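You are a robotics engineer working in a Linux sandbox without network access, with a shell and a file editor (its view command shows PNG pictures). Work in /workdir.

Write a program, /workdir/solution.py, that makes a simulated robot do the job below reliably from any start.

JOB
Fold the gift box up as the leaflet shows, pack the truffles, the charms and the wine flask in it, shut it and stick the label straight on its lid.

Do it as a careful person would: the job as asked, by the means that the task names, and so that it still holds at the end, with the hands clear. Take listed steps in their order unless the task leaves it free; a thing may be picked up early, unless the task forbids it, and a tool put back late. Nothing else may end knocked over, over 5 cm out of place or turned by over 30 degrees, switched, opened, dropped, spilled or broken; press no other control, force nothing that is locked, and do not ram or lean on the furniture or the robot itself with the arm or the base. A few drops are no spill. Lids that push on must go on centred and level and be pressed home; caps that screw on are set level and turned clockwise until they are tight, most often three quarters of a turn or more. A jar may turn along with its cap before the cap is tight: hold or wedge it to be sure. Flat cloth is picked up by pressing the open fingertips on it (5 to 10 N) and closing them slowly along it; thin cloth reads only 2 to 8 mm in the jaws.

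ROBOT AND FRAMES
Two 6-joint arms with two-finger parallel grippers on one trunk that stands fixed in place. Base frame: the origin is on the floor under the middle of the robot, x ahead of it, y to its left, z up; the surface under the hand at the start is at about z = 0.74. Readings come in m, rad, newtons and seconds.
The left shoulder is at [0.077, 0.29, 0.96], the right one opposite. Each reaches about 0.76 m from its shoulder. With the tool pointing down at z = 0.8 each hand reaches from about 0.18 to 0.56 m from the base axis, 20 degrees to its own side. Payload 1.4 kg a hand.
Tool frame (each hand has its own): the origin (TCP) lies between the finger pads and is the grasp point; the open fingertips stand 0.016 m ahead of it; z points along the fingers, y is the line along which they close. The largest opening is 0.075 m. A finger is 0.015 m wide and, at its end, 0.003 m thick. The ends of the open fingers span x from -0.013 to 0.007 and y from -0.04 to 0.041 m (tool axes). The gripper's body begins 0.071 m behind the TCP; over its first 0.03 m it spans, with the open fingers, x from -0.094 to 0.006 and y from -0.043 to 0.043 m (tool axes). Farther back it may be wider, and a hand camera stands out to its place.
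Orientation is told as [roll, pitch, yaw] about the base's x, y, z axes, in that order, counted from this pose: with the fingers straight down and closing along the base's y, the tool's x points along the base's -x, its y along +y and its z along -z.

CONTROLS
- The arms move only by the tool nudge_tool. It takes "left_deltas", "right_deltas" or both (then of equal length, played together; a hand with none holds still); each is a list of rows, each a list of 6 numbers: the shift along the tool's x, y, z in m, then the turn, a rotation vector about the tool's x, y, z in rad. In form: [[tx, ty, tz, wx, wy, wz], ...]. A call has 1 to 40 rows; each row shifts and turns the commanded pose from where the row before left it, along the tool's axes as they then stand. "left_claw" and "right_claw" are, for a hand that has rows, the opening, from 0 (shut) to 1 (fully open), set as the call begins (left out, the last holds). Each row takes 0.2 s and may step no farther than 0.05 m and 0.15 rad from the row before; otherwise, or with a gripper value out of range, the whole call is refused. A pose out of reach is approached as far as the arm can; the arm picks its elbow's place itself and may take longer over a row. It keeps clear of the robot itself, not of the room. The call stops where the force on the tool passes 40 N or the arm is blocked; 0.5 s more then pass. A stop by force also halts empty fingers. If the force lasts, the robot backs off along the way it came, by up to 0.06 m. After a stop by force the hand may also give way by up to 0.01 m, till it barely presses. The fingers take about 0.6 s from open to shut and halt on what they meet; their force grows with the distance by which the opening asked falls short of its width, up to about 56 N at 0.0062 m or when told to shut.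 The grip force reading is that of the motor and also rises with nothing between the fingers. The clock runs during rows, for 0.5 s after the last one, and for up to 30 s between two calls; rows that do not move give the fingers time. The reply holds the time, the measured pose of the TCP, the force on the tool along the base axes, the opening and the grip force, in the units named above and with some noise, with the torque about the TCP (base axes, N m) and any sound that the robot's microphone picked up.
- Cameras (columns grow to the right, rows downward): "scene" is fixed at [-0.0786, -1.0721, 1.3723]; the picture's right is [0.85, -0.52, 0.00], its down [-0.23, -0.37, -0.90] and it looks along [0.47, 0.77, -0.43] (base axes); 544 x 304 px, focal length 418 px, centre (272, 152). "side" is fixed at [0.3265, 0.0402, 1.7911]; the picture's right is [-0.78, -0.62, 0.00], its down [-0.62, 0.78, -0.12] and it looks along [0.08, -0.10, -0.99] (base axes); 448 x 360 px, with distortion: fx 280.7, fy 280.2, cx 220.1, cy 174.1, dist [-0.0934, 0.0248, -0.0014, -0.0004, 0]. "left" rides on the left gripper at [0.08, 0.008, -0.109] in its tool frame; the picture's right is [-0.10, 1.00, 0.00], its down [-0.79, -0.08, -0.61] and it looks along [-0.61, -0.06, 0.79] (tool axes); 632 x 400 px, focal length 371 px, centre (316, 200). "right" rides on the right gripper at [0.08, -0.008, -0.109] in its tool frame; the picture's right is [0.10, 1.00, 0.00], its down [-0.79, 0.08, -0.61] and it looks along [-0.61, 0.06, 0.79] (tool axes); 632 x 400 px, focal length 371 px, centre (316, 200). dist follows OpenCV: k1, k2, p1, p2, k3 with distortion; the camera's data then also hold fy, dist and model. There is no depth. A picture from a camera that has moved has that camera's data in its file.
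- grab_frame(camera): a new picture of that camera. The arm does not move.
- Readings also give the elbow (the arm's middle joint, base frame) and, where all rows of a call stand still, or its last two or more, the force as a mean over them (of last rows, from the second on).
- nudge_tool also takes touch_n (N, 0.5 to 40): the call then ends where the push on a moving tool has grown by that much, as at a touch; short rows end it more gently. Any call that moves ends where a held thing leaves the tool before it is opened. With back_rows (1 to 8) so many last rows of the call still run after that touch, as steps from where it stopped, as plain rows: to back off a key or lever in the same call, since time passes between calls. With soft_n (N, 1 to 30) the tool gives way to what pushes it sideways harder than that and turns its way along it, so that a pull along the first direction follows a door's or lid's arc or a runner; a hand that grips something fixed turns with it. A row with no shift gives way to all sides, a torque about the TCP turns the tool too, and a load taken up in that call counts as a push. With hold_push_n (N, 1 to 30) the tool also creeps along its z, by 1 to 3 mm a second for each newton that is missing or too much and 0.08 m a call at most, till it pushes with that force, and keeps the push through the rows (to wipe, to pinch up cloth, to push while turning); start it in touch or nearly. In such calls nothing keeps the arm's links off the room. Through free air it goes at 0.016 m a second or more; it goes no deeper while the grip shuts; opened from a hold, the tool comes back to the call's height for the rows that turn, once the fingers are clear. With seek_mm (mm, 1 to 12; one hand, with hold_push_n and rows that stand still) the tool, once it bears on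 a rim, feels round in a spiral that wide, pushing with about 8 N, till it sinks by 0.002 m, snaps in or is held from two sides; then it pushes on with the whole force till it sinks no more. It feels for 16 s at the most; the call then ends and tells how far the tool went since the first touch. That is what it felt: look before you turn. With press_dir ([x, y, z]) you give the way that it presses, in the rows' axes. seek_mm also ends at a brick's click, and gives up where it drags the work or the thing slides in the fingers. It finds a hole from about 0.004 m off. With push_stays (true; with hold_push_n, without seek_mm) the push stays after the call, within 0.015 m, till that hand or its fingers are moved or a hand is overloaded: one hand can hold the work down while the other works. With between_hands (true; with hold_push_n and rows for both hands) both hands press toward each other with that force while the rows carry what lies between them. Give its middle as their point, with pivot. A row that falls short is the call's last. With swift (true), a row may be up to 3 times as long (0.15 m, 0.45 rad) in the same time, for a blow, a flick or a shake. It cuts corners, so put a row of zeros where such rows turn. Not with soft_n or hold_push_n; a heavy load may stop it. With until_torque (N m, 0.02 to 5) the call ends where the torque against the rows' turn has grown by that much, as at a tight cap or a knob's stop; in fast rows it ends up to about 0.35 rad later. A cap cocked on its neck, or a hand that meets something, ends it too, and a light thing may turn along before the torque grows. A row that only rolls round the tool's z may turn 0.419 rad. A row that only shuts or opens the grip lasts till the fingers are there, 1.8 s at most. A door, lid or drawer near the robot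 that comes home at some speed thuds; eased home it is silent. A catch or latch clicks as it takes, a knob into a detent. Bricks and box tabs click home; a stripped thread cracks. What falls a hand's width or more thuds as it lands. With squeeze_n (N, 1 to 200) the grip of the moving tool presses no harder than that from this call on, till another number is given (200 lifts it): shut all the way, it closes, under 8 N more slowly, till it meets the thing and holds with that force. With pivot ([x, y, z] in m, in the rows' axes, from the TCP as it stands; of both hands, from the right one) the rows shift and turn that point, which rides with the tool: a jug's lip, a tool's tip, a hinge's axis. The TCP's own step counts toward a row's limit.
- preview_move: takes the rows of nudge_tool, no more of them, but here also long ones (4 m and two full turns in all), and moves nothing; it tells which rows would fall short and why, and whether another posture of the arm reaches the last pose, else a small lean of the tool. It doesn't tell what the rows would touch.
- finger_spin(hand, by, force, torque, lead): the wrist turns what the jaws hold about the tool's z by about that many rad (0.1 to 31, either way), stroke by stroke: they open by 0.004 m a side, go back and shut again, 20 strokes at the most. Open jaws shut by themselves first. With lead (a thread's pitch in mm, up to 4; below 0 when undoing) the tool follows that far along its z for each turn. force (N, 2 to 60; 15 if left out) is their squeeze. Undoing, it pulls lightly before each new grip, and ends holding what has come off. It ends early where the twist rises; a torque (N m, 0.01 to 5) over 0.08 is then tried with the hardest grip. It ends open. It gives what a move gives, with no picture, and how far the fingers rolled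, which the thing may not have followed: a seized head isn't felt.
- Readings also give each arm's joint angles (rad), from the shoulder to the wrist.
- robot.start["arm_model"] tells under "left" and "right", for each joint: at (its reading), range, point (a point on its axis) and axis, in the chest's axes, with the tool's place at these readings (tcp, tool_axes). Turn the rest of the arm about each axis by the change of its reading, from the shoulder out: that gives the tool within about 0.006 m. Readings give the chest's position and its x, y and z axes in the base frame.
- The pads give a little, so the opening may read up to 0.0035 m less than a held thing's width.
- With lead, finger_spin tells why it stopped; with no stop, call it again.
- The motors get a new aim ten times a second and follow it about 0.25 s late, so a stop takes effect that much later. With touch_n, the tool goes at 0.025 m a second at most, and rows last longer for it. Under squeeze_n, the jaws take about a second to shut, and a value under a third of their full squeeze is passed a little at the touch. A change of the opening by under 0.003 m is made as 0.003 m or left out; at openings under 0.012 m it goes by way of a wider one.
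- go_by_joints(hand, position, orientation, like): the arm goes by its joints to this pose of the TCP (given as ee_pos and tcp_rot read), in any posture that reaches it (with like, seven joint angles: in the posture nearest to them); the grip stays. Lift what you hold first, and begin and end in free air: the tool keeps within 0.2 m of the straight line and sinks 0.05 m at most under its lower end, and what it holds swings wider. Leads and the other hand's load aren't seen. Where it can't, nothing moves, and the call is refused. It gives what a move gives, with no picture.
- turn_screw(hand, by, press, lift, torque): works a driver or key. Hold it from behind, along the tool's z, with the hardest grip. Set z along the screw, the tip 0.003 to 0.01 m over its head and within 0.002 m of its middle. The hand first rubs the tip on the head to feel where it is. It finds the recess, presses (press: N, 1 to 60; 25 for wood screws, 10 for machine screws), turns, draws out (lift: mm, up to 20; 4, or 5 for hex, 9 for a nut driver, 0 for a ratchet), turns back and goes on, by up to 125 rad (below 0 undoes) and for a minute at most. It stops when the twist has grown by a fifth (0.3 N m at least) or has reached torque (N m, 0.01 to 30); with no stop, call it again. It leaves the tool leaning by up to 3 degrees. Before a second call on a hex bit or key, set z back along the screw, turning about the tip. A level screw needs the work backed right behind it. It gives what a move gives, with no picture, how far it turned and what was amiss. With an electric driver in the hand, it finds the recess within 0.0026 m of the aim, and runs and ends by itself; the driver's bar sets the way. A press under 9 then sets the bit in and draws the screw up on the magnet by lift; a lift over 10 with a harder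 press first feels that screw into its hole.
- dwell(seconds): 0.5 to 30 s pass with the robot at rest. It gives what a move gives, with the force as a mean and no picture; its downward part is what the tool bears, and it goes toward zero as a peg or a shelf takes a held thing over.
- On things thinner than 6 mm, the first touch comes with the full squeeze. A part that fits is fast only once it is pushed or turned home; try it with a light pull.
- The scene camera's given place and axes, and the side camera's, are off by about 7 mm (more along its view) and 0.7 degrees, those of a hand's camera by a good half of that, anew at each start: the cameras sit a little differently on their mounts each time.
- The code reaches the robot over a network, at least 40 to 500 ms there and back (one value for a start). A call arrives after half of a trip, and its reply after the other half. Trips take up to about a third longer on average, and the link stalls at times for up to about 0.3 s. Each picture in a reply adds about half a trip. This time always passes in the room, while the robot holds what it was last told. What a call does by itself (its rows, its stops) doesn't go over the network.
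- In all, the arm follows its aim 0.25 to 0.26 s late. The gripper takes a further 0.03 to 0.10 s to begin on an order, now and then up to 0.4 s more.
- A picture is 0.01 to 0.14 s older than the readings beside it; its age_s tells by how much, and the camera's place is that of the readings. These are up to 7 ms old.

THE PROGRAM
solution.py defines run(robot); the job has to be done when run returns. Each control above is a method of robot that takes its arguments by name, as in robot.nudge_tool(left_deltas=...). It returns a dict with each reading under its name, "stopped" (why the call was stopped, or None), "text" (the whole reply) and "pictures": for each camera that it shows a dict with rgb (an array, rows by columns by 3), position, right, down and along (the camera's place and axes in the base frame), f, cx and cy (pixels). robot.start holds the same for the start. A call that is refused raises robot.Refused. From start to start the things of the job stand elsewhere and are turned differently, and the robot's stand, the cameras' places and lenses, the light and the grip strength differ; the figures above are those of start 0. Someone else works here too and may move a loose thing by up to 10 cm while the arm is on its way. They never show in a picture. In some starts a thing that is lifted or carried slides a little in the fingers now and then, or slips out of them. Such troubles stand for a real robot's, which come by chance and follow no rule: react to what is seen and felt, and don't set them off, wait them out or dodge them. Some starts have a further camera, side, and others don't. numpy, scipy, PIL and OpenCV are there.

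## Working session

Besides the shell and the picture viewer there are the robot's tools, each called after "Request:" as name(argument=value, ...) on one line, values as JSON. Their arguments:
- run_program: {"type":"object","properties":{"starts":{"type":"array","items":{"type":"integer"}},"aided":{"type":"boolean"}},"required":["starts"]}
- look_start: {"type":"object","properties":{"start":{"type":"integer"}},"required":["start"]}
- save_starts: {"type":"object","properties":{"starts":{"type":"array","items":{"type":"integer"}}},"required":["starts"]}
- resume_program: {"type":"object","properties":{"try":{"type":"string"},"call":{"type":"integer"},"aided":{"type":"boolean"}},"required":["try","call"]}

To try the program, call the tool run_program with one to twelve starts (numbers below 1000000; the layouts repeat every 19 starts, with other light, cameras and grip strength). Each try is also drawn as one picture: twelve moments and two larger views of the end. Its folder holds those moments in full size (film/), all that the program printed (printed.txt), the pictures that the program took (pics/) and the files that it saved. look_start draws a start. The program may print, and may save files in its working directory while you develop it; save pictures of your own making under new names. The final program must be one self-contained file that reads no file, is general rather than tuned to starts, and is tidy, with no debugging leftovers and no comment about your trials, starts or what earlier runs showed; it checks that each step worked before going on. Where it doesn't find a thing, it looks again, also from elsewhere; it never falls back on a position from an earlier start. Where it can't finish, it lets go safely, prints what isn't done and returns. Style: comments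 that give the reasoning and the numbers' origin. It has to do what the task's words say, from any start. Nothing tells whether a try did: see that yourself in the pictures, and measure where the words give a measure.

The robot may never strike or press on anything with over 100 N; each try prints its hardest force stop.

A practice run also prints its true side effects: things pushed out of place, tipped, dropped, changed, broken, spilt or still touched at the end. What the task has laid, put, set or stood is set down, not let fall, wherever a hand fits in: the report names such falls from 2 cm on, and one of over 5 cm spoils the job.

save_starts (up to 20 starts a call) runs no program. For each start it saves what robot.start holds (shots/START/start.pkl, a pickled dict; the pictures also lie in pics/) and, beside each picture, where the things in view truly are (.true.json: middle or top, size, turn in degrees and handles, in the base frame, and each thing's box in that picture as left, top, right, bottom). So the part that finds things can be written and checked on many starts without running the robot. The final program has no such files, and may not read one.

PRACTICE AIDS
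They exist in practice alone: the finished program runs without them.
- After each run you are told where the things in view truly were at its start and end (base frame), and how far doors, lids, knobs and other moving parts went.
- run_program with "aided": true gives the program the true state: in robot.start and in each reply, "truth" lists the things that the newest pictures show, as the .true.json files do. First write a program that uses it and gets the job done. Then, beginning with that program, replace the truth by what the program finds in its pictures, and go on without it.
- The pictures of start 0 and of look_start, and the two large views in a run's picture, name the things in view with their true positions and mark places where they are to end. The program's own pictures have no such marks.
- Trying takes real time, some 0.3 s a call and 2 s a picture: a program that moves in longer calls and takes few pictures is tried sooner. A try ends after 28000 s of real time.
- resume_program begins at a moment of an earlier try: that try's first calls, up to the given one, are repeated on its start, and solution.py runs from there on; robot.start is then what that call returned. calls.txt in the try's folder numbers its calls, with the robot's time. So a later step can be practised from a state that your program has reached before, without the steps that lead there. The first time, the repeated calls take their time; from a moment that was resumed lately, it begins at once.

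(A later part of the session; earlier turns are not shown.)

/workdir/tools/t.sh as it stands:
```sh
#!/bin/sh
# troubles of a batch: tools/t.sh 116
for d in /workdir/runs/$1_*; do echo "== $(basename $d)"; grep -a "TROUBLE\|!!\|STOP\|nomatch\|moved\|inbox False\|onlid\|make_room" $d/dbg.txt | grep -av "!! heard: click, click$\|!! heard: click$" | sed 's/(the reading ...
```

Request:
run_program(starts=[204,193,202,190,192,194,195,196], aided=true)

```text
start 204: the program ran to its end; ended at 938 s after 402 calls; force stops 1, the hardest at 40 N; side effects: none; picture: runs/128_start204/film.png
truly, at the start (base frame, m): gift box middle [0.362, 0.0, 0.741], turned -74.0 degrees; truffles middle [0.394, 0.405, 0.753], turned -72.0 degrees; gift box inside top [0.366, 0.001, 0.743], turned -74.0 degrees; charms middle [0.313, 0.379, 0.753], turned -72.0 degrees; wine flask middle [0.475, 0.43, 0.755], turned 18.0 degrees; label middle [0.341, -0.348, 0.815], turned -60.0 degrees; label feeder middle [0.378, -0.327, 0.777], turned -60.0 degrees; gift box left inner wall middle [0.307, 0.199, 0.741], turned to 0.0 degrees (shut 90.0, open 0.0); gift box left wall top middle [0.317, 0.162, 0.741], turned to 0.0 degrees (shut 90.0, open 0.0); gift box left outer wall middle [0.327, 0.125, 0.741], turned to -0.0 degrees (shut 90.0, open 0.0); gift tray middle [0.394, 0.405, 0.746], turned -72.0 degrees; gift box right inner wall middle [0.417, -0.198, 0.741], turned to 0.0 degrees (shut 90.0, open 0.0); gift box left back ear middle [0.418, 0.135, 0.741], turned to 0.0 degrees (shut 90.0, open 0.0); gift box left front ear middle [0.244, 0.087, 0.741], turned to -0.0 degrees (shut 90.0, open 0.0); gift box right wall top middle [0.407, -0.161,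 0.741], turned to 0.0 degrees (shut 90.0, open 0.0); gift box right front ear middle [0.306, -0.135, 0.741], turned to -0.0 degrees (shut 90.0, open 0.0)
truly, at the end (base frame, m): gift box middle [0.344, -0.026, 0.741], turned -75.0 degrees; truffles middle [0.339, -0.014, 0.751], turned -76.0 degrees; gift box inside top [0.348, -0.025, 0.743], turned -75.0 degrees; charms middle [0.34, -0.026, 0.768], turned -76.0 degrees; wine flask middle [0.339, -0.02, 0.786], turned 14.0 degrees; label middle [0.345, -0.048, 0.812], turned -76.0 degrees; label feeder middle [0.378, -0.327, 0.777], turned -60.0 degrees; gift tray middle [0.394, 0.405, 0.746], turned -72.0 degrees; gift box right wall top middle [0.367, -0.113, 0.812], turned to 92.7 degrees (shut 90.0, open 0.0); gift box right front ear middle [0.336, -0.121, 0.776], turned to 89.5 degrees (shut 90.0, open 0.0); gift box right outer wall middle [0.368, -0.117, 0.777], turned to 89.6 degrees (shut 90.0, open 0.0); gift box right inner wall middle [0.366, -0.11, 0.777], turned to 86.7 degrees (shut 90.0, open 0.0); gift box right lid wing middle [0.366, -0.104, 0.784], turned to 91.4 degrees (shut 90.0, open 0.0); gift box left wall top middle [0.321, 0.061, 0.812], turned to 91.9 degrees (shut 90.0, open 0.0); gift box right back ear middle [0.397, -0.106, 0.775], turned to 89.5 degrees (shut 90.0, open 0.0); gift box left back ear middle [0.351, 0.069, 0.775], turned to 89.5 degrees (shut 90.0, open 0.0)
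truly, parts that move: gift box left inner wall turns from 90 (shut) to 0 (open) degrees: 0 at the start, -0.1 to 112.9 on the way, 87.5 at the end; gift box left wall top turns from 90 (shut) to 0 (open) degrees: 0 at the start, 0 to 94.4 on the way, 91.9 at the end; gift box left outer wall turns from 90 (shut) to 0 (open) degrees: -0 at the start, -0.8 to 90.3 on the way, 89.6 at the end; gift box right inner wall turns from 90 (shut) to 0 (open) degrees: 0 at the start, -1.4 to 110.7 on the way, 86.7 at the end; gift box left back ear turns from 90 (shut) to 0 (open) degrees: 0 at the start, 0 to 121.2 on the way, 89.5 at the end; gift box left front ear turns from 90 (shut) to 0 (open) degrees: -0 at the start, -22.5 to 143.2 on the way, 89.5 at the end; gift box right wall top turns from 90 (shut) to 0 (open) degrees: 0 at the start, -1.3 to 99.5 on the way, 92.7 at the end; gift box right front ear turns from 90 (shut) to 0 (open) degrees: -0 at the start, -22.5 to 134.8 on the way, 89.5 at the end

start 193: the program ran to its end; ended at 937 s after 416 calls; force stops 0; side effects: none; picture: runs/128_start193/film.png
truly, at the start (base frame, m): gift box middle [0.29, -0.083, 0.741], turned -113.0 degrees; truffles middle [0.336, 0.305, 0.753], turned 82.0 degrees; gift box inside top [0.293, -0.084, 0.743], turned -113.0 degrees; charms middle [0.42, 0.292, 0.753], turned 82.0 degrees; wine flask middle [0.252, 0.317, 0.755], turned 172.0 degrees; label middle [0.331, -0.458, 0.815], turned -71.0 degrees; gift box front wall middle [0.205, -0.047, 0.741], turned to 0.0 degrees (shut 90.0, open 0.0); gift box left inner wall middle [0.37, 0.107, 0.741], turned to 0.0 degrees (shut 90.0, open 0.0); gift box left wall top middle [0.355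, 0.072, 0.741], turned to 0.0 degrees (shut 90.0, open 0.0); gift box left front ear middle [0.251, 0.059, 0.741], turned to -0.0 degrees (shut 90.0, open 0.0); gift box back wall middle [0.375, -0.118, 0.741], turned to -0.0 degrees (shut 90.0, open 0.0); gift box left outer wall middle [0.34, 0.036, 0.741], turned to -0.0 degrees (shut 90.0, open 0.0); gift tray middle [0.336, 0.305, 0.746], turned 82.0 degrees; gift box right front ear middle [0.161, -0.154, 0.741], turned to -0.0 degrees (shut 90.0, open 0.0); gift box right outer wall middle [0.239, -0.202, 0.741], turned to -0.0 degrees (shut 90.0, open 0.0); gift box left back ear middle [0.418, -0.012, 0.741], turned to 0.0 degrees (shut 90.0, open 0.0)
truly, at the end (base frame, m): gift box middle [0.364, -0.005, 0.741], turned -69.0 degrees; truffles middle [0.358, 0.007, 0.751], turned 111.0 degrees; gift box inside top [0.368, -0.003, 0.743], turned -69.0 degrees; charms middle [0.362, -0.004, 0.768], turned 111.0 degrees; wine flask middle [0.365, -0.011, 0.786], turned -158.0 degrees; label middle [0.371, -0.022, 0.812], turned -70.0 degrees; gift tray middle [0.336, 0.304, 0.746], turned 82.0 degrees; label feeder middle [0.372, -0.444, 0.777], turned -71.0 degrees; gift box left wall top middle [0.332, 0.08, 0.812], turned to 92.3 degrees (shut 90.0, open 0.0); gift box right wall top middle [0.397, -0.089, 0.812], turned to 92.9 degrees (shut 90.0, open 0.0); gift box right front ear middle [0.367, -0.1, 0.776], turned to 89.5 degrees (shut 90.0, open 0.0); gift box left back ear middle [0.361, 0.091, 0.775], turned to 89.5 degrees (shut 90.0, open 0.0); gift box left outer wall middle [0.331, 0.083, 0.777], turned to 89.6 degrees (shut 90.0, open 0.0); gift box left inner wall middle [0.334, 0.076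, 0.777], turned to 87.1 degrees (shut 90.0, open 0.0); gift box left lid wing middle [0.337, 0.072, 0.784], turned to 92.0 degrees (shut 90.0, open 0.0); gift box right outer wall middle [0.398, -0.092, 0.777], turned to 89.6 degrees (shut 90.0, open 0.0)
truly, parts that move: gift box front wall turns from 90 (shut) to 0 (open) degrees: 0 at the start, -42.1 to 149.7 on the way, 89.4 at the end; gift box left inner wall turns from 90 (shut) to 0 (open) degrees: 0 at the start, 0 to 110.1 on the way, 87.1 at the end; gift box left wall top turns from 90 (shut) to 0 (open) degrees: 0 at the start, 0 to 98 on the way, 92.3 at the end; gift box left front ear turns from 90 (shut) to 0 (open) degrees: -0 at the start, -37.2 to 146.6 on the way, 89.5 at the end; gift box back wall turns from 90 (shut) to 0 (open) degrees: -0 at the start, -0.1 to 138.7 on the way, 91 at the end; gift box left outer wall turns from 90 (shut) to 0 (open) degrees: -0 at the start, -0.8 to 90.4 on the way, 89.6 at the end; gift box right front ear turns from 90 (shut) to 0 (open) degrees: -0 at the start, -38.7 to 145.4 on the way, 89.5 at the end; gift box right outer wall turns from 90 (shut) to 0 (open) degrees: -0 at the start, -4 to 90.4 on the way, 89.6 at the end

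start 202: the program ran to its end; ended at 983 s after 409 calls; force stops 0; side effects: none; picture: runs/128_start202/film.png
truly, at the start (base frame, m): gift box middle [0.28, -0.095, 0.741], turned -105.0 degrees; truffles middle [0.367, 0.269, 0.753], turned -90.0 degrees; gift box inside top [0.284, -0.096, 0.743], turned -105.0 degrees; charms middle [0.282, 0.27, 0.753], turned -90.0 degrees; wine flask middle [0.452, 0.269, 0.755], turned 0.0 degrees; label middle [0.372, -0.445, 0.815], turned -73.0 degrees; gift box left front ear middle [0.222, 0.04, 0.741], turned to -0.0 degrees (shut 90.0, open 0.0); gift box left inner wall middle [0.332, 0.105, 0.741], turned to 0.0 degrees (shut 90.0, open 0.0); gift box left wall top middle [0.323, 0.068, 0.741], turned to 0.0 degrees (shut 90.0, open 0.0); gift box front wall middle [0.191, -0.071, 0.741], turned to 0.0 degrees (shut 90.0, open 0.0); gift box left outer wall middle [0.313, 0.03, 0.741], turned to -0.0 degrees (shut 90.0, open 0.0); gift box back wall middle [0.369, -0.118, 0.741], turned to -0.0 degrees (shut 90.0, open 0.0); gift box right outer wall middle [0.247, -0.219, 0.741], turned to -0.0 degrees (shut 90.0, open 0.0); gift box right front ear middle [0.163, -0.183, 0.741], turned to -0.0 degrees (shut 90.0, open 0.0); gift box right back ear middle [0.338, -0.229, 0.741], turned to 0.0 degrees (shut 90.0, open 0.0); gift box left back ear middle [0.397, -0.006, 0.741], turned to 0.0 degrees (shut 90.0, open 0.0)
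truly, at the end (base frame, m): gift box middle [0.371, -0.001, 0.741], turned -71.0 degrees; truffles middle [0.37, 0.008, 0.751], turned -71.0 degrees; gift box inside top [0.375, 0.0, 0.743], turned -71.0 degrees; charms middle [0.373, -0.002, 0.768], turned -71.0 degrees; wine flask middle [0.371, 0.006, 0.786], turned 18.0 degrees; label middle [0.375, -0.018, 0.812], turned -72.0 degrees; gift tray middle [0.367, 0.269, 0.746], turned -90.0 degrees; label feeder middle [0.413, -0.432, 0.777], turned -73.0 degrees; gift box left wall top middle [0.342, 0.084, 0.812], turned to 91.2 degrees (shut 90.0, open 0.0); gift box left outer wall middle [0.341, 0.087, 0.777], turned to 89.6 degrees (shut 90.0, open 0.0); gift box left back ear middle [0.371, 0.094, 0.775], turned to 89.5 degrees (shut 90.0, open 0.0); gift box right wall top middle [0.401, -0.086, 0.812], turned to 92.9 degrees (shut 90.0, open 0.0); gift box right front ear middle [0.371, -0.097, 0.776], turned to 89.5 degrees (shut 90.0, open 0.0); gift box left inner wall middle [0.343, 0.081, 0.777], turned to 88.3 degrees (shut 90.0, open 0.0); gift box left lid wing middle [0.347, 0.075, 0.784], turned to 93.8 degrees (shut 90.0, open 0.0); gift box left front ear middle [0.312, 0.074, 0.776], turned to 89.5 degrees (shut 90.0, open 0.0)
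truly, parts that move: gift box left front ear turns from 90 (shut) to 0 (open) degrees: -0 at the start, -29 to 145.7 on the way, 89.5 at the end; gift box left inner wall turns from 90 (shut) to 0 (open) degrees: 0 at the start, 0 to 110.3 on the way, 88.3 at the end; gift box left wall top turns from 90 (shut) to 0 (open) degrees: 0 at the start, 0 to 97.8 on the way, 91.2 at the end; gift box front wall turns from 90 (shut) to 0 (open) degrees: 0 at the start, -42.6 to 147.6 on the way, 89.4 at the end; gift box left outer wall turns from 90 (shut) to 0 (open) degrees: -0 at the start, -0.8 to 90.4 on the way, 89.6 at the end; gift box back wall turns from 90 (shut) to 0 (open) degrees: -0 at the start, -0.1 to 138.8 on the way, 90.9 at the end; gift box right outer wall turns from 90 (shut) to 0 (open) degrees: -0 at the start, -4.1 to 90.4 on the way, 89.6 at the end; gift box right front ear turns from 90 (shut) to 0 (open) degrees: -0 at the start, -29 to 145.3 on the way, 89.5 at the end

start 190: the program ran to its end; ended at 887 s after 397 calls; force stops 0; side effects: none; picture: runs/128_start190/film.png
truly, at the start (base frame, m): gift box middle [0.431, -0.088, 0.741], turned -102.0 degrees; truffles middle [0.476, 0.268, 0.753], turned -105.0 degrees; gift box inside top [0.435, -0.089, 0.743], turned -102.0 degrees; charms middle [0.394, 0.29, 0.753], turned -105.0 degrees; wine flask middle [0.558, 0.246, 0.755], turned -15.0 degrees; label middle [0.502, -0.408, 0.815], turned -110.0 degrees; gift box front wall middle [0.341, -0.069, 0.741], turned to 0.0 degrees (shut 90.0, open 0.0); gift box right front ear middle [0.319, -0.182, 0.741], turned to -0.0 degrees (shut 90.0, open 0.0); gift box right outer wall middle [0.404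, -0.214, 0.741], turned to -0.0 degrees (shut 90.0, open 0.0); gift box left front ear middle [0.366, 0.043, 0.741], turned to -0.0 degrees (shut 90.0, open 0.0); gift box right wall top middle [0.396, -0.252, 0.741], turned to 0.0 degrees (shut 90.0, open 0.0); gift box right inner wall middle [0.388, -0.29, 0.741], turned to 0.0 degrees (shut 90.0, open 0.0); gift box left outer wall middle [0.458, 0.038, 0.741], turned to -0.0 degrees (shut 90.0, open 0.0); gift box back wall middle [0.521, -0.107, 0.741], turned to -0.0 degrees (shut 90.0, open 0.0); gift box right back ear middle [0.496, -0.219, 0.741], turned to 0.0 degrees (shut 90.0, open 0.0); gift box left wall top middle [0.466, 0.076, 0.741], turned to 0.0 degrees (shut 90.0, open 0.0)
truly, at the end (base frame, m): gift box middle [0.337, 0.018, 0.741], turned -81.0 degrees; truffles middle [0.336, 0.03, 0.751], turned -81.0 degrees; gift box inside top [0.341, 0.019, 0.743], turned -81.0 degrees; charms middle [0.336, 0.016, 0.768], turned -81.0 degrees; wine flask middle [0.334, 0.026, 0.786], turned 9.0 degrees; label middle [0.339, -0.001, 0.812], turned -82.0 degrees; gift box left wall top middle [0.323, 0.108, 0.812], turned to 91.9 degrees (shut 90.0, open 0.0); gift tray middle [0.476, 0.268, 0.746], turned -105.0 degrees; gift box left outer wall middle [0.322, 0.111, 0.777], turned to 89.6 degrees (shut 90.0, open 0.0); gift box left back ear middle [0.353, 0.112, 0.775], turned to 89.5 degrees (shut 90.0, open 0.0); gift box left inner wall middle [0.323, 0.104, 0.777], turned to 87.5 degrees (shut 90.0, open 0.0); gift box left lid wing middle [0.326, 0.1, 0.784], turned to 90.5 degrees (shut 90.0, open 0.0); gift box left front ear middle [0.292, 0.103, 0.776], turned to 89.5 degrees (shut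 90.0, open 0.0); gift box right wall top middle [0.351, -0.071, 0.812], turned to 92.9 degrees (shut 90.0, open 0.0); gift box right front ear middle [0.319, -0.075, 0.776], turned to 89.5 degrees (shut 90.0, open 0.0); label feeder middle [0.542, -0.423, 0.777], turned -110.0 degrees
truly, parts that move: gift box front wall turns from 90 (shut) to 0 (open) degrees: 0 at the start, -43 to 148.6 on the way, 89.4 at the end; gift box right front ear turns from 90 (shut) to 0 (open) degrees: -0 at the start, -33.3 to 145.7 on the way, 89.5 at the end; gift box right outer wall turns from 90 (shut) to 0 (open) degrees: -0 at the start, -4.3 to 90.4 on the way, 89.6 at the end; gift box left front ear turns from 90 (shut) to 0 (open) degrees: -0 at the start, -33.3 to 144.8 on the way, 89.5 at the end; gift box right wall top turns from 90 (shut) to 0 (open) degrees: 0 at the start, -0.1 to 99.1 on the way, 92.9 at the end; gift box right inner wall turns from 90 (shut) to 0 (open) degrees: 0 at the start, -0.1 to 106.8 on the way, 86.5 at the end; gift box left outer wall turns from 90 (shut) to 0 (open) degrees: -0 at the start, -0.8 to 90.4 on the way, 89.6 at the end; gift box back wall turns from 90 (shut) to 0 (open) degrees: -0 at the start, -0.1 to 139.1 on the way, 90.9 at the end

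start 192: the program ran to its end; ended at 933 s after 398 calls; force stops 0; side effects: none; picture: runs/128_start192/film.png
truly, at the start (base frame, m): gift box middle [0.384, 0.037, 0.741], turned -110.0 degrees; truffles middle [0.471, 0.39, 0.753], turned -82.0 degrees; gift box inside top [0.387, 0.036, 0.743], turned -110.0 degrees; charms middle [0.387, 0.378, 0.753], turned -82.0 degrees; wine flask middle [0.555, 0.403, 0.755], turned 8.0 degrees; label middle [0.399, -0.316, 0.815], turned -74.0 degrees; door lever middle [0.089, 0.672, 1.021], turned to -0.0 degrees (shut 0.0, open 40.0); label feeder middle [0.441, -0.304, 0.777], turned -74.0 degrees; gift box right inner wall middle [0.312, -0.156, 0.741], turned to 0.0 degrees (shut 90.0, open 0.0); gift box right wall top middle [0.325, -0.12, 0.741], turned to 0.0 degrees (shut 90.0, open 0.0); gift tray middle [0.471, 0.39, 0.746], turned -82.0 degrees; gift box right outer wall middle [0.339, -0.084, 0.741], turned to -0.0 degrees (shut 90.0, open 0.0); gift box right back ear middle [0.428, -0.102, 0.741], turned to 0.0 degrees (shut 90.0, open 0.0); gift box right lid wing middle [0.517, -0.128, 0.741], turned to 0.0 degrees (shut 90.0, open 0.0); gift box right front ear middle [0.259, -0.039, 0.741], turned to -0.0 degrees (shut 90.0, open 0.0); gift box left front ear middle [0.339, 0.177, 0.741], turned to -0.0 degrees (shut 90.0, open 0.0)
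truly, at the end (base frame, m): gift box middle [0.315, 0.002, 0.741], turned -85.0 degrees; truffles middle [0.312, 0.016, 0.751], turned -86.0 degrees; gift box inside top [0.319, 0.002, 0.743], turned -85.0 degrees; charms middle [0.313, 0.008, 0.768], turned -86.0 degrees; wine flask middle [0.313, 0.01, 0.786], turned 5.0 degrees; label middle [0.318, -0.015, 0.812], turned -85.0 degrees; label feeder middle [0.44, -0.304, 0.777], turned -74.0 degrees; gift box left wall top middle [0.306, 0.092, 0.812], turned to 91.8 degrees (shut 90.0, open 0.0); gift tray middle [0.471, 0.39, 0.746], turned -82.0 degrees; gift box right wall top middle [0.323, -0.088, 0.812], turned to 93.2 degrees (shut 90.0, open 0.0); gift box left outer wall middle [0.306, 0.095, 0.777], turned to 89.6 degrees (shut 90.0, open 0.0); gift box left back ear middle [0.337, 0.094, 0.775], turned to 89.5 degrees (shut 90.0, open 0.0); gift box left lid wing middle [0.309, 0.084, 0.784], turned to 89.2 degrees (shut 90.0, open 0.0); gift box left inner wall middle [0.307, 0.088, 0.777], turned to 87.6 degrees (shut 90.0, open 0.0); gift box left front ear middle [0.275, 0.089, 0.776], turned to 89.5 degrees (shut 90.0, open 0.0); gift box right outer wall middle [0.323, -0.091, 0.777], turned to 89.6 degrees (shut 90.0, open 0.0)
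truly, parts that move: door lever turns from 0 (shut) to 40 (open) degrees: -0 at the start, -0 to -0 on the way, -0 at the end; gift box right inner wall turns from 90 (shut) to 0 (open) degrees: 0 at the start, -1.3 to 105.7 on the way, 86.3 at the end; gift box right wall top turns from 90 (shut) to 0 (open) degrees: 0 at the start, -1.5 to 99.6 on the way, 93.2 at the end; gift box right outer wall turns from 90 (shut) to 0 (open) degrees: -0 at the start, -6 to 90.3 on the way, 89.6 at the end; gift box right back ear turns from 90 (shut) to 0 (open) degrees: 0 at the start, -0.3 to 143.6 on the way, 89.5 at the end; gift box right lid wing turns from 90 (shut) to 0 (open) degrees: 0 at the start, -1.4 to 165 on the way, 94.2 at the end; gift box right front ear turns from 90 (shut) to 0 (open) degrees: -0 at the start, -35.3 to 140.1 on the way, 89.5 at the end; gift box left front ear turns from 90 (shut) to 0 (open) degrees: -0 at the start, -31.2 to 148.4 on the way, 89.5 at the end

start 194: the program ran to its end; ended at 966 s after 431 calls; force stops 1, the hardest at 40 N; side effects: none; picture: runs/128_start194/film.png
truly, at the start (base frame, m): gift box middle [0.351, -0.128, 0.741], turned -65.0 degrees; truffles middle [0.426, 0.174, 0.753], turned -98.0 degrees; gift box inside top [0.355, -0.126, 0.743], turned -65.0 degrees; charms middle [0.342, 0.186, 0.753], turned -98.0 degrees; wine flask middle [0.51, 0.162, 0.755], turned -8.0 degrees; label middle [0.375, -0.527, 0.815], turned -105.0 degrees; gift box left inner wall middle [0.263, 0.059, 0.741], turned to 0.0 degrees (shut 90.0, open 0.0); gift box left wall top middle [0.28, 0.024, 0.741], turned to 0.0 degrees (shut 90.0, open 0.0); gift box left outer wall middle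 [0.296, -0.011, 0.741], turned to -0.0 degrees (shut 90.0, open 0.0); gift box front wall middle [0.268, -0.167, 0.741], turned to 0.0 degrees (shut 90.0, open 0.0); gift box left back ear middle [0.384, 0.015, 0.741], turned to 0.0 degrees (shut 90.0, open 0.0); gift box left front ear middle [0.22, -0.062, 0.741], turned to -0.0 degrees (shut 90.0, open 0.0); gift box right front ear middle [0.318, -0.271, 0.741], turned to -0.0 degrees (shut 90.0, open 0.0); gift box right outer wall middle [0.406, -0.245, 0.741], turned to -0.0 degrees (shut 90.0, open 0.0); gift tray middle [0.426, 0.174, 0.746], turned -98.0 degrees; gift box back wall middle [0.434, -0.089, 0.741], turned to -0.0 degrees (shut 90.0, open 0.0)
truly, at the end (base frame, m): gift box middle [0.34, -0.068, 0.741], turned -73.0 degrees; truffles middle [0.341, -0.059, 0.751], turned -73.0 degrees; gift box inside top [0.344, -0.067, 0.743], turned -73.0 degrees; charms middle [0.344, -0.069, 0.768], turned -73.0 degrees; wine flask middle [0.341, -0.062, 0.786], turned 17.0 degrees; label middle [0.349, -0.086, 0.812], turned -74.0 degrees; gift box right wall top middle [0.366, -0.155, 0.812], turned to 92.8 degrees (shut 90.0, open 0.0); gift box right front ear middle [0.336, -0.164, 0.776], turned to 89.5 degrees (shut 90.0, open 0.0); gift box right outer wall middle [0.367, -0.158, 0.777], turned to 89.6 degrees (shut 90.0, open 0.0); gift box right inner wall middle [0.365, -0.151, 0.777], turned to 86.6 degrees (shut 90.0, open 0.0); gift box right lid wing middle [0.365, -0.145, 0.784], turned to 93.5 degrees (shut 90.0, open 0.0); gift box right back ear middle [0.396, -0.146, 0.775], turned to 89.5 degrees (shut 90.0, open 0.0); gift tray middle [0.427, 0.178, 0.746], turned -97.0 degrees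; gift box front wall middle [0.286, -0.085, 0.777], turned to 89.4 degrees (shut 90.0, open 0.0); gift box lid middle [0.34, -0.068, 0.81], turned to 91.4 degrees (shut 90.0, open 0.0); label feeder middle [0.417, -0.538, 0.777], turned -105.0 degrees
truly, parts that move: gift box left inner wall turns from 90 (shut) to 0 (open) degrees: 0 at the start, 0 to 110.5 on the way, 88.1 at the end; gift box left wall top turns from 90 (shut) to 0 (open) degrees: 0 at the start, 0 to 94.3 on the way, 91.4 at the end; gift box left outer wall turns from 90 (shut) to 0 (open) degrees: -0 at the start, -0.8 to 90.4 on the way, 89.6 at the end; gift box front wall turns from 90 (shut) to 0 (open) degrees: 0 at the start, -45.2 to 147.5 on the way, 89.4 at the end; gift box left back ear turns from 90 (shut) to 0 (open) degrees: 0 at the start, -0.3 to 131.2 on the way, 89.5 at the end; gift box left front ear turns from 90 (shut) to 0 (open) degrees: -0 at the start, -28.7 to 143.7 on the way, 89.5 at the end; gift box right front ear turns from 90 (shut) to 0 (open) degrees: -0 at the start, -28.7 to 150.5 on the way, 89.5 at the end; gift box right outer wall turns from 90 (shut) to 0 (open) degrees: -0 at the start, -3.9 to 90.4 on the way, 89.6 at the end

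start 195: the program ran to its end; ended at 899 s after 395 calls; force stops 0; side effects: none; picture: runs/128_start195/film.png
truly, at the start (base frame, m): gift box middle [0.393, -0.076, 0.741], turned -113.0 degrees; truffles middle [0.376, 0.262, 0.753], turned 86.0 degrees; gift box inside top [0.397, -0.078, 0.743], turned -113.0 degrees; charms middle [0.461, 0.255, 0.753], turned 86.0 degrees; wine flask middle [0.292, 0.268, 0.755], turned 176.0 degrees; label middle [0.369, -0.493, 0.815], turned -62.0 degrees; gift tray middle [0.376, 0.262, 0.746], turned 86.0 degrees; gift box left front ear middle [0.354, 0.065, 0.741], turned to -0.0 degrees (shut 90.0, open 0.0); gift box left inner wall middle [0.472, 0.114, 0.741], turned to 0.0 degrees (shut 90.0, open 0.0); gift box left wall top middle [0.458, 0.079, 0.741], turned to 0.0 degrees (shut 90.0, open 0.0); gift box right front ear middle [0.265, -0.148, 0.741], turned to -0.0 degrees (shut 90.0, open 0.0); gift box left outer wall middle [0.443, 0.043, 0.741], turned to -0.0 degrees (shut 90.0, open 0.0); gift box front wall middle [0.308, -0.041, 0.741], turned to 0.0 degrees (shut 90.0, open 0.0); gift box right outer wall middle [0.344, -0.195, 0.741], turned to -0.0 degrees (shut 90.0, open 0.0); gift box right wall top middle [0.329, -0.231, 0.741], turned to 0.0 degrees (shut 90.0, open 0.0); gift box right inner wall middle [0.314, -0.267, 0.741], turned to 0.0 degrees (shut 90.0, open 0.0)
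truly, at the end (base frame, m): gift box middle [0.367, 0.006, 0.741], turned -69.0 degrees; truffles middle [0.37, 0.017, 0.751], turned 111.0 degrees; gift box inside top [0.371, 0.007, 0.743], turned -69.0 degrees; charms middle [0.369, 0.007, 0.768], turned 110.0 degrees; wine flask middle [0.369, -0.011, 0.786], turned -160.0 degrees; label middle [0.369, -0.013, 0.812], turned -70.0 degrees; gift tray middle [0.376, 0.262, 0.746], turned 86.0 degrees; label feeder middle [0.407, -0.473, 0.777], turned -62.0 degrees; gift box left wall top middle [0.335, 0.09, 0.812], turned to 91.5 degrees (shut 90.0, open 0.0); gift box left back ear middle [0.364, 0.101, 0.775], turned to 89.5 degrees (shut 90.0, open 0.0); gift box left outer wall middle [0.334, 0.094, 0.777], turned to 89.6 degrees (shut 90.0, open 0.0); gift box left inner wall middle [0.337, 0.087, 0.777], turned to 87.9 degrees (shut 90.0, open 0.0); gift box left lid wing middle [0.341, 0.082, 0.784], turned to 93.5 degrees (shut 90.0, open 0.0); gift box left front ear middle [0.306, 0.079, 0.776], turned to 89.5 degrees (shut 90.0, open 0.0); gift box right wall top middle [0.399, -0.078, 0.812], turned to 92.9 degrees (shut 90.0, open 0.0); gift box right front ear middle [0.369, -0.089, 0.776], turned to 89.5 degrees (shut 90.0, open 0.0)
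truly, parts that move: gift box left front ear turns from 90 (shut) to 0 (open) degrees: -0 at the start, -24.3 to 142.4 on the way, 89.5 at the end; gift box left inner wall turns from 90 (shut) to 0 (open) degrees: 0 at the start, 0 to 111.4 on the way, 87.9 at the end; gift box left wall top turns from 90 (shut) to 0 (open) degrees: 0 at the start, -0.1 to 94.5 on the way, 91.5 at the end; gift box right front ear turns from 90 (shut) to 0 (open) degrees: -0 at the start, -27.1 to 146.4 on the way, 89.5 at the end; gift box left outer wall turns from 90 (shut) to 0 (open) degrees: -0 at the start, -0.8 to 90.4 on the way, 89.6 at the end; gift box front wall turns from 90 (shut) to 0 (open) degrees: 0 at the start, -41.3 to 146.4 on the way, 89.4 at the end; gift box right outer wall turns from 90 (shut) to 0 (open) degrees: -0 at the start, -4.1 to 90.3 on the way, 89.6 at the end; gift box right wall top turns from 90 (shut) to 0 (open) degrees: 0 at the start, 0 to 99.2 on the way, 92.9 at the end

start 196: the program ran to its end; ended at 992 s after 396 calls; force stops 0; side effects: none; picture: runs/128_start196/film.png
truly, at the start (base frame, m): gift box middle [0.442, -0.018, 0.741], turned -120.0 degrees; truffles middle [0.465, 0.302, 0.753], turned -85.0 degrees; gift box inside top [0.446, -0.02, 0.743], turned -120.0 degrees; charms middle [0.381, 0.294, 0.753], turned -85.0 degrees; wine flask middle [0.55, 0.309, 0.755], turned 5.0 degrees; label middle [0.477, -0.393, 0.815], turned -118.0 degrees; gift box left front ear middle [0.421, 0.127, 0.741], turned to -0.0 degrees (shut 90.0, open 0.0); gift tray middle [0.465, 0.302, 0.746], turned -85.0 degrees; gift box left wall top middle [0.526, 0.128, 0.741], turned to 0.0 degrees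 (shut 90.0, open 0.0); gift box front wall middle [0.363, 0.028, 0.741], turned to 0.0 degrees (shut 90.0, open 0.0); gift box left outer wall middle [0.507, 0.094, 0.741], turned to -0.0 degrees (shut 90.0, open 0.0); gift box left inner wall middle [0.545, 0.161, 0.741], turned to 0.0 degrees (shut 90.0, open 0.0); label feeder middle [0.515, -0.413, 0.777], turned -118.0 degrees; gift box left back ear middle [0.578, 0.037, 0.741], turned to 0.0 degrees (shut 90.0, open 0.0); gift box right inner wall middle [0.339, -0.196, 0.741], turned to 0.0 degrees (shut 90.0, open 0.0); gift box right front ear middle [0.306, -0.072, 0.741], turned to -0.0 degrees (shut 90.0, open 0.0)
truly, at the end (base frame, m): gift box middle [0.343, 0.04, 0.741], turned -74.0 degrees; truffles middle [0.336, 0.054, 0.751], turned -75.0 degrees; gift box inside top [0.347, 0.041, 0.743], turned -74.0 degrees; charms middle [0.339, 0.041, 0.768], turned -75.0 degrees; wine flask middle [0.346, 0.05, 0.786], turned 13.0 degrees; label middle [0.348, 0.022, 0.812], turned -75.0 degrees; gift box left wall top middle [0.318, 0.126, 0.812], turned to 91.9 degrees (shut 90.0, open 0.0); gift tray middle [0.465, 0.302, 0.746], turned -85.0 degrees; gift box left back ear middle [0.347, 0.135, 0.775], turned to 89.5 degrees (shut 90.0, open 0.0); gift box left outer wall middle [0.317, 0.13, 0.777], turned to 89.6 degrees (shut 90.0, open 0.0); gift box left lid wing middle [0.322, 0.119, 0.784], turned to 89.6 degrees (shut 90.0, open 0.0); gift box left inner wall middle [0.319, 0.123, 0.777], turned to 87.5 degrees (shut 90.0, open 0.0); gift box left front ear middle [0.288, 0.118, 0.776], turned to 89.5 degrees (shut 90.0, open 0.0); label feeder middle [0.515, -0.413, 0.777], turned -118.0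 degrees; gift box right wall top middle [0.368, -0.047, 0.812], turned to 92.9 degrees (shut 90.0, open 0.0); gift box lid middle [0.343, 0.04, 0.81], turned to 91.4 degrees (shut 90.0, open 0.0)
truly, parts that move: gift box left front ear turns from 90 (shut) to 0 (open) degrees: -0 at the start, -27.9 to 148.1 on the way, 89.5 at the end; gift box left wall top turns from 90 (shut) to 0 (open) degrees: 0 at the start, 0 to 95.6 on the way, 91.9 at the end; gift box front wall turns from 90 (shut) to 0 (open) degrees: 0 at the start, -42.5 to 147.2 on the way, 89.4 at the end; gift box left outer wall turns from 90 (shut) to 0 (open) degrees: -0 at the start, -0.8 to 90.4 on the way, 89.6 at the end; gift box left inner wall turns from 90 (shut) to 0 (open) degrees: 0 at the start, 0 to 111.9 on the way, 87.5 at the end; gift box left back ear turns from 90 (shut) to 0 (open) degrees: 0 at the start, 0 to 125.3 on the way, 89.5 at the end; gift box right inner wall turns from 90 (shut) to 0 (open) degrees: 0 at the start, -0.1 to 104.6 on the way, 86.5 at the end; gift box right front ear turns from 90 (shut) to 0 (open) degrees: -0 at the start, -27.9 to 142.3 on the way, 89.5 at the end
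```

```bash
cd /workdir; tools/t.sh 128 2>&1 | head -80; wc -l src/*.py
```

```text
== 128_start190
84 c37 make_room L | box(431 -88 y-12 t0)
   !! stopped in row 12 (left hand): the held thing left the tool; the commanded pose is now the measured one
    onlid v99 [ 0.5 -1.1  1.2] true [ -1.0 -19.1  -1.0]
    onlid v101 [ 0.3 -1.1  1.2] true [ -1.0 -19.1  -1.0]
== 128_start192
87 c37 make_room L | box(384 37 y-20 t0)
    onlid v99 [2.9 0.2 0.1] true [  1.5 -17.2   0.0]
    onlid v101 [2.7 0.7 1.0] true [  1.5 -17.2   0.0]
== 128_start193
100 c37 make_room L | box(360 -78 y-25 t0)
104 c46 make_room L | box(360 -78 y-25 t0)
    moved False v78 0.84 [-1.0  1.0  0.0]
    onlid v104 [ 1.2 -0.7  1.0] true [  0.4 -18.4  -1.0]
    onlid v106 [ 1.1 -1.0  1.0] true [  0.4 -18.4  -1.0]
== 128_start194
97 c37 make_room R | box(367 -128 y27 t0)
103 c46 make_room R | box(367 -128 y27 t0)
   !! stopped in row 4 (left hand):  40 N 
121 c33 lift_front  TROUBLE stopped in row 4 (left hand):  40 N 
132 c62 make_room R | box(367 -128 y27 t0)
   !! stopped in row 13 (left hand): the held thing left the tool; the commanded pose is now the measured one
    onlid v105 [ 4.6 -0.3 -0.2] true [  3.3 -19.8  -1.0]
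    onlid v107 [ 4.5 -1.1  0.3] true [  3.3 -19.8  -1.0]
== 128_start195
85 c37 make_room L | box(393 -76 y-23 t0)
    onlid v99 [-3.6  1.7  0.9] true [ -4.9 -18.5  -1.0]
    onlid v101 [-3.7  0.0  0.8] true [ -4.9 -18.5  -1.0]
== 128_start196
94 c37 make_room L | box(442 -18 y-30 t0)
    onlid v99 [ 1.6  0.9 -0.8] true [ -0.2 -18.7  -1.0]
    onlid v101 [ 1.3 -0.3  0.1] true [ -0.2 -18.7  -1.0]
== 128_start202
111 c37 make_room L | box(363 -92 y-29 t0)
116 c47 make_room L | box(363 -92 y-29 t0)
    onlid v101 [-1.1  3.5 -2.2] true [ -1.8 -17.4  -1.0]
    onlid v103 [-0.9  1.0  0.5] true [ -1.8 -17.4  -1.0]
== 128_start204
89 c37 make_room R | box(362 0 y16 t0)
   !! stopped in row 5 (left hand):  40 N 
111 c33 lift_front  TROUBLE stopped in row 5 (left hand):  40 N 
121 c55 make_room R | box(364 -1 y17 t0)
    onlid v99 [-2.7 -2.8  1.1] true [ -4.7 -21.5  -1.0]
    onlid v101 [-2.9 -2.9  1.1] true [ -4.7 -21.5  -1.0]
   195 src/a_geom.py
   264 src/b_arm.py
   407 src/c_vision.py
   324 src/d_worker.py
   526 src/e_fold.py
   422 src/f_pack.py
    12 src/g_run.py
   131 src/x_dev.py
  2281 total
```

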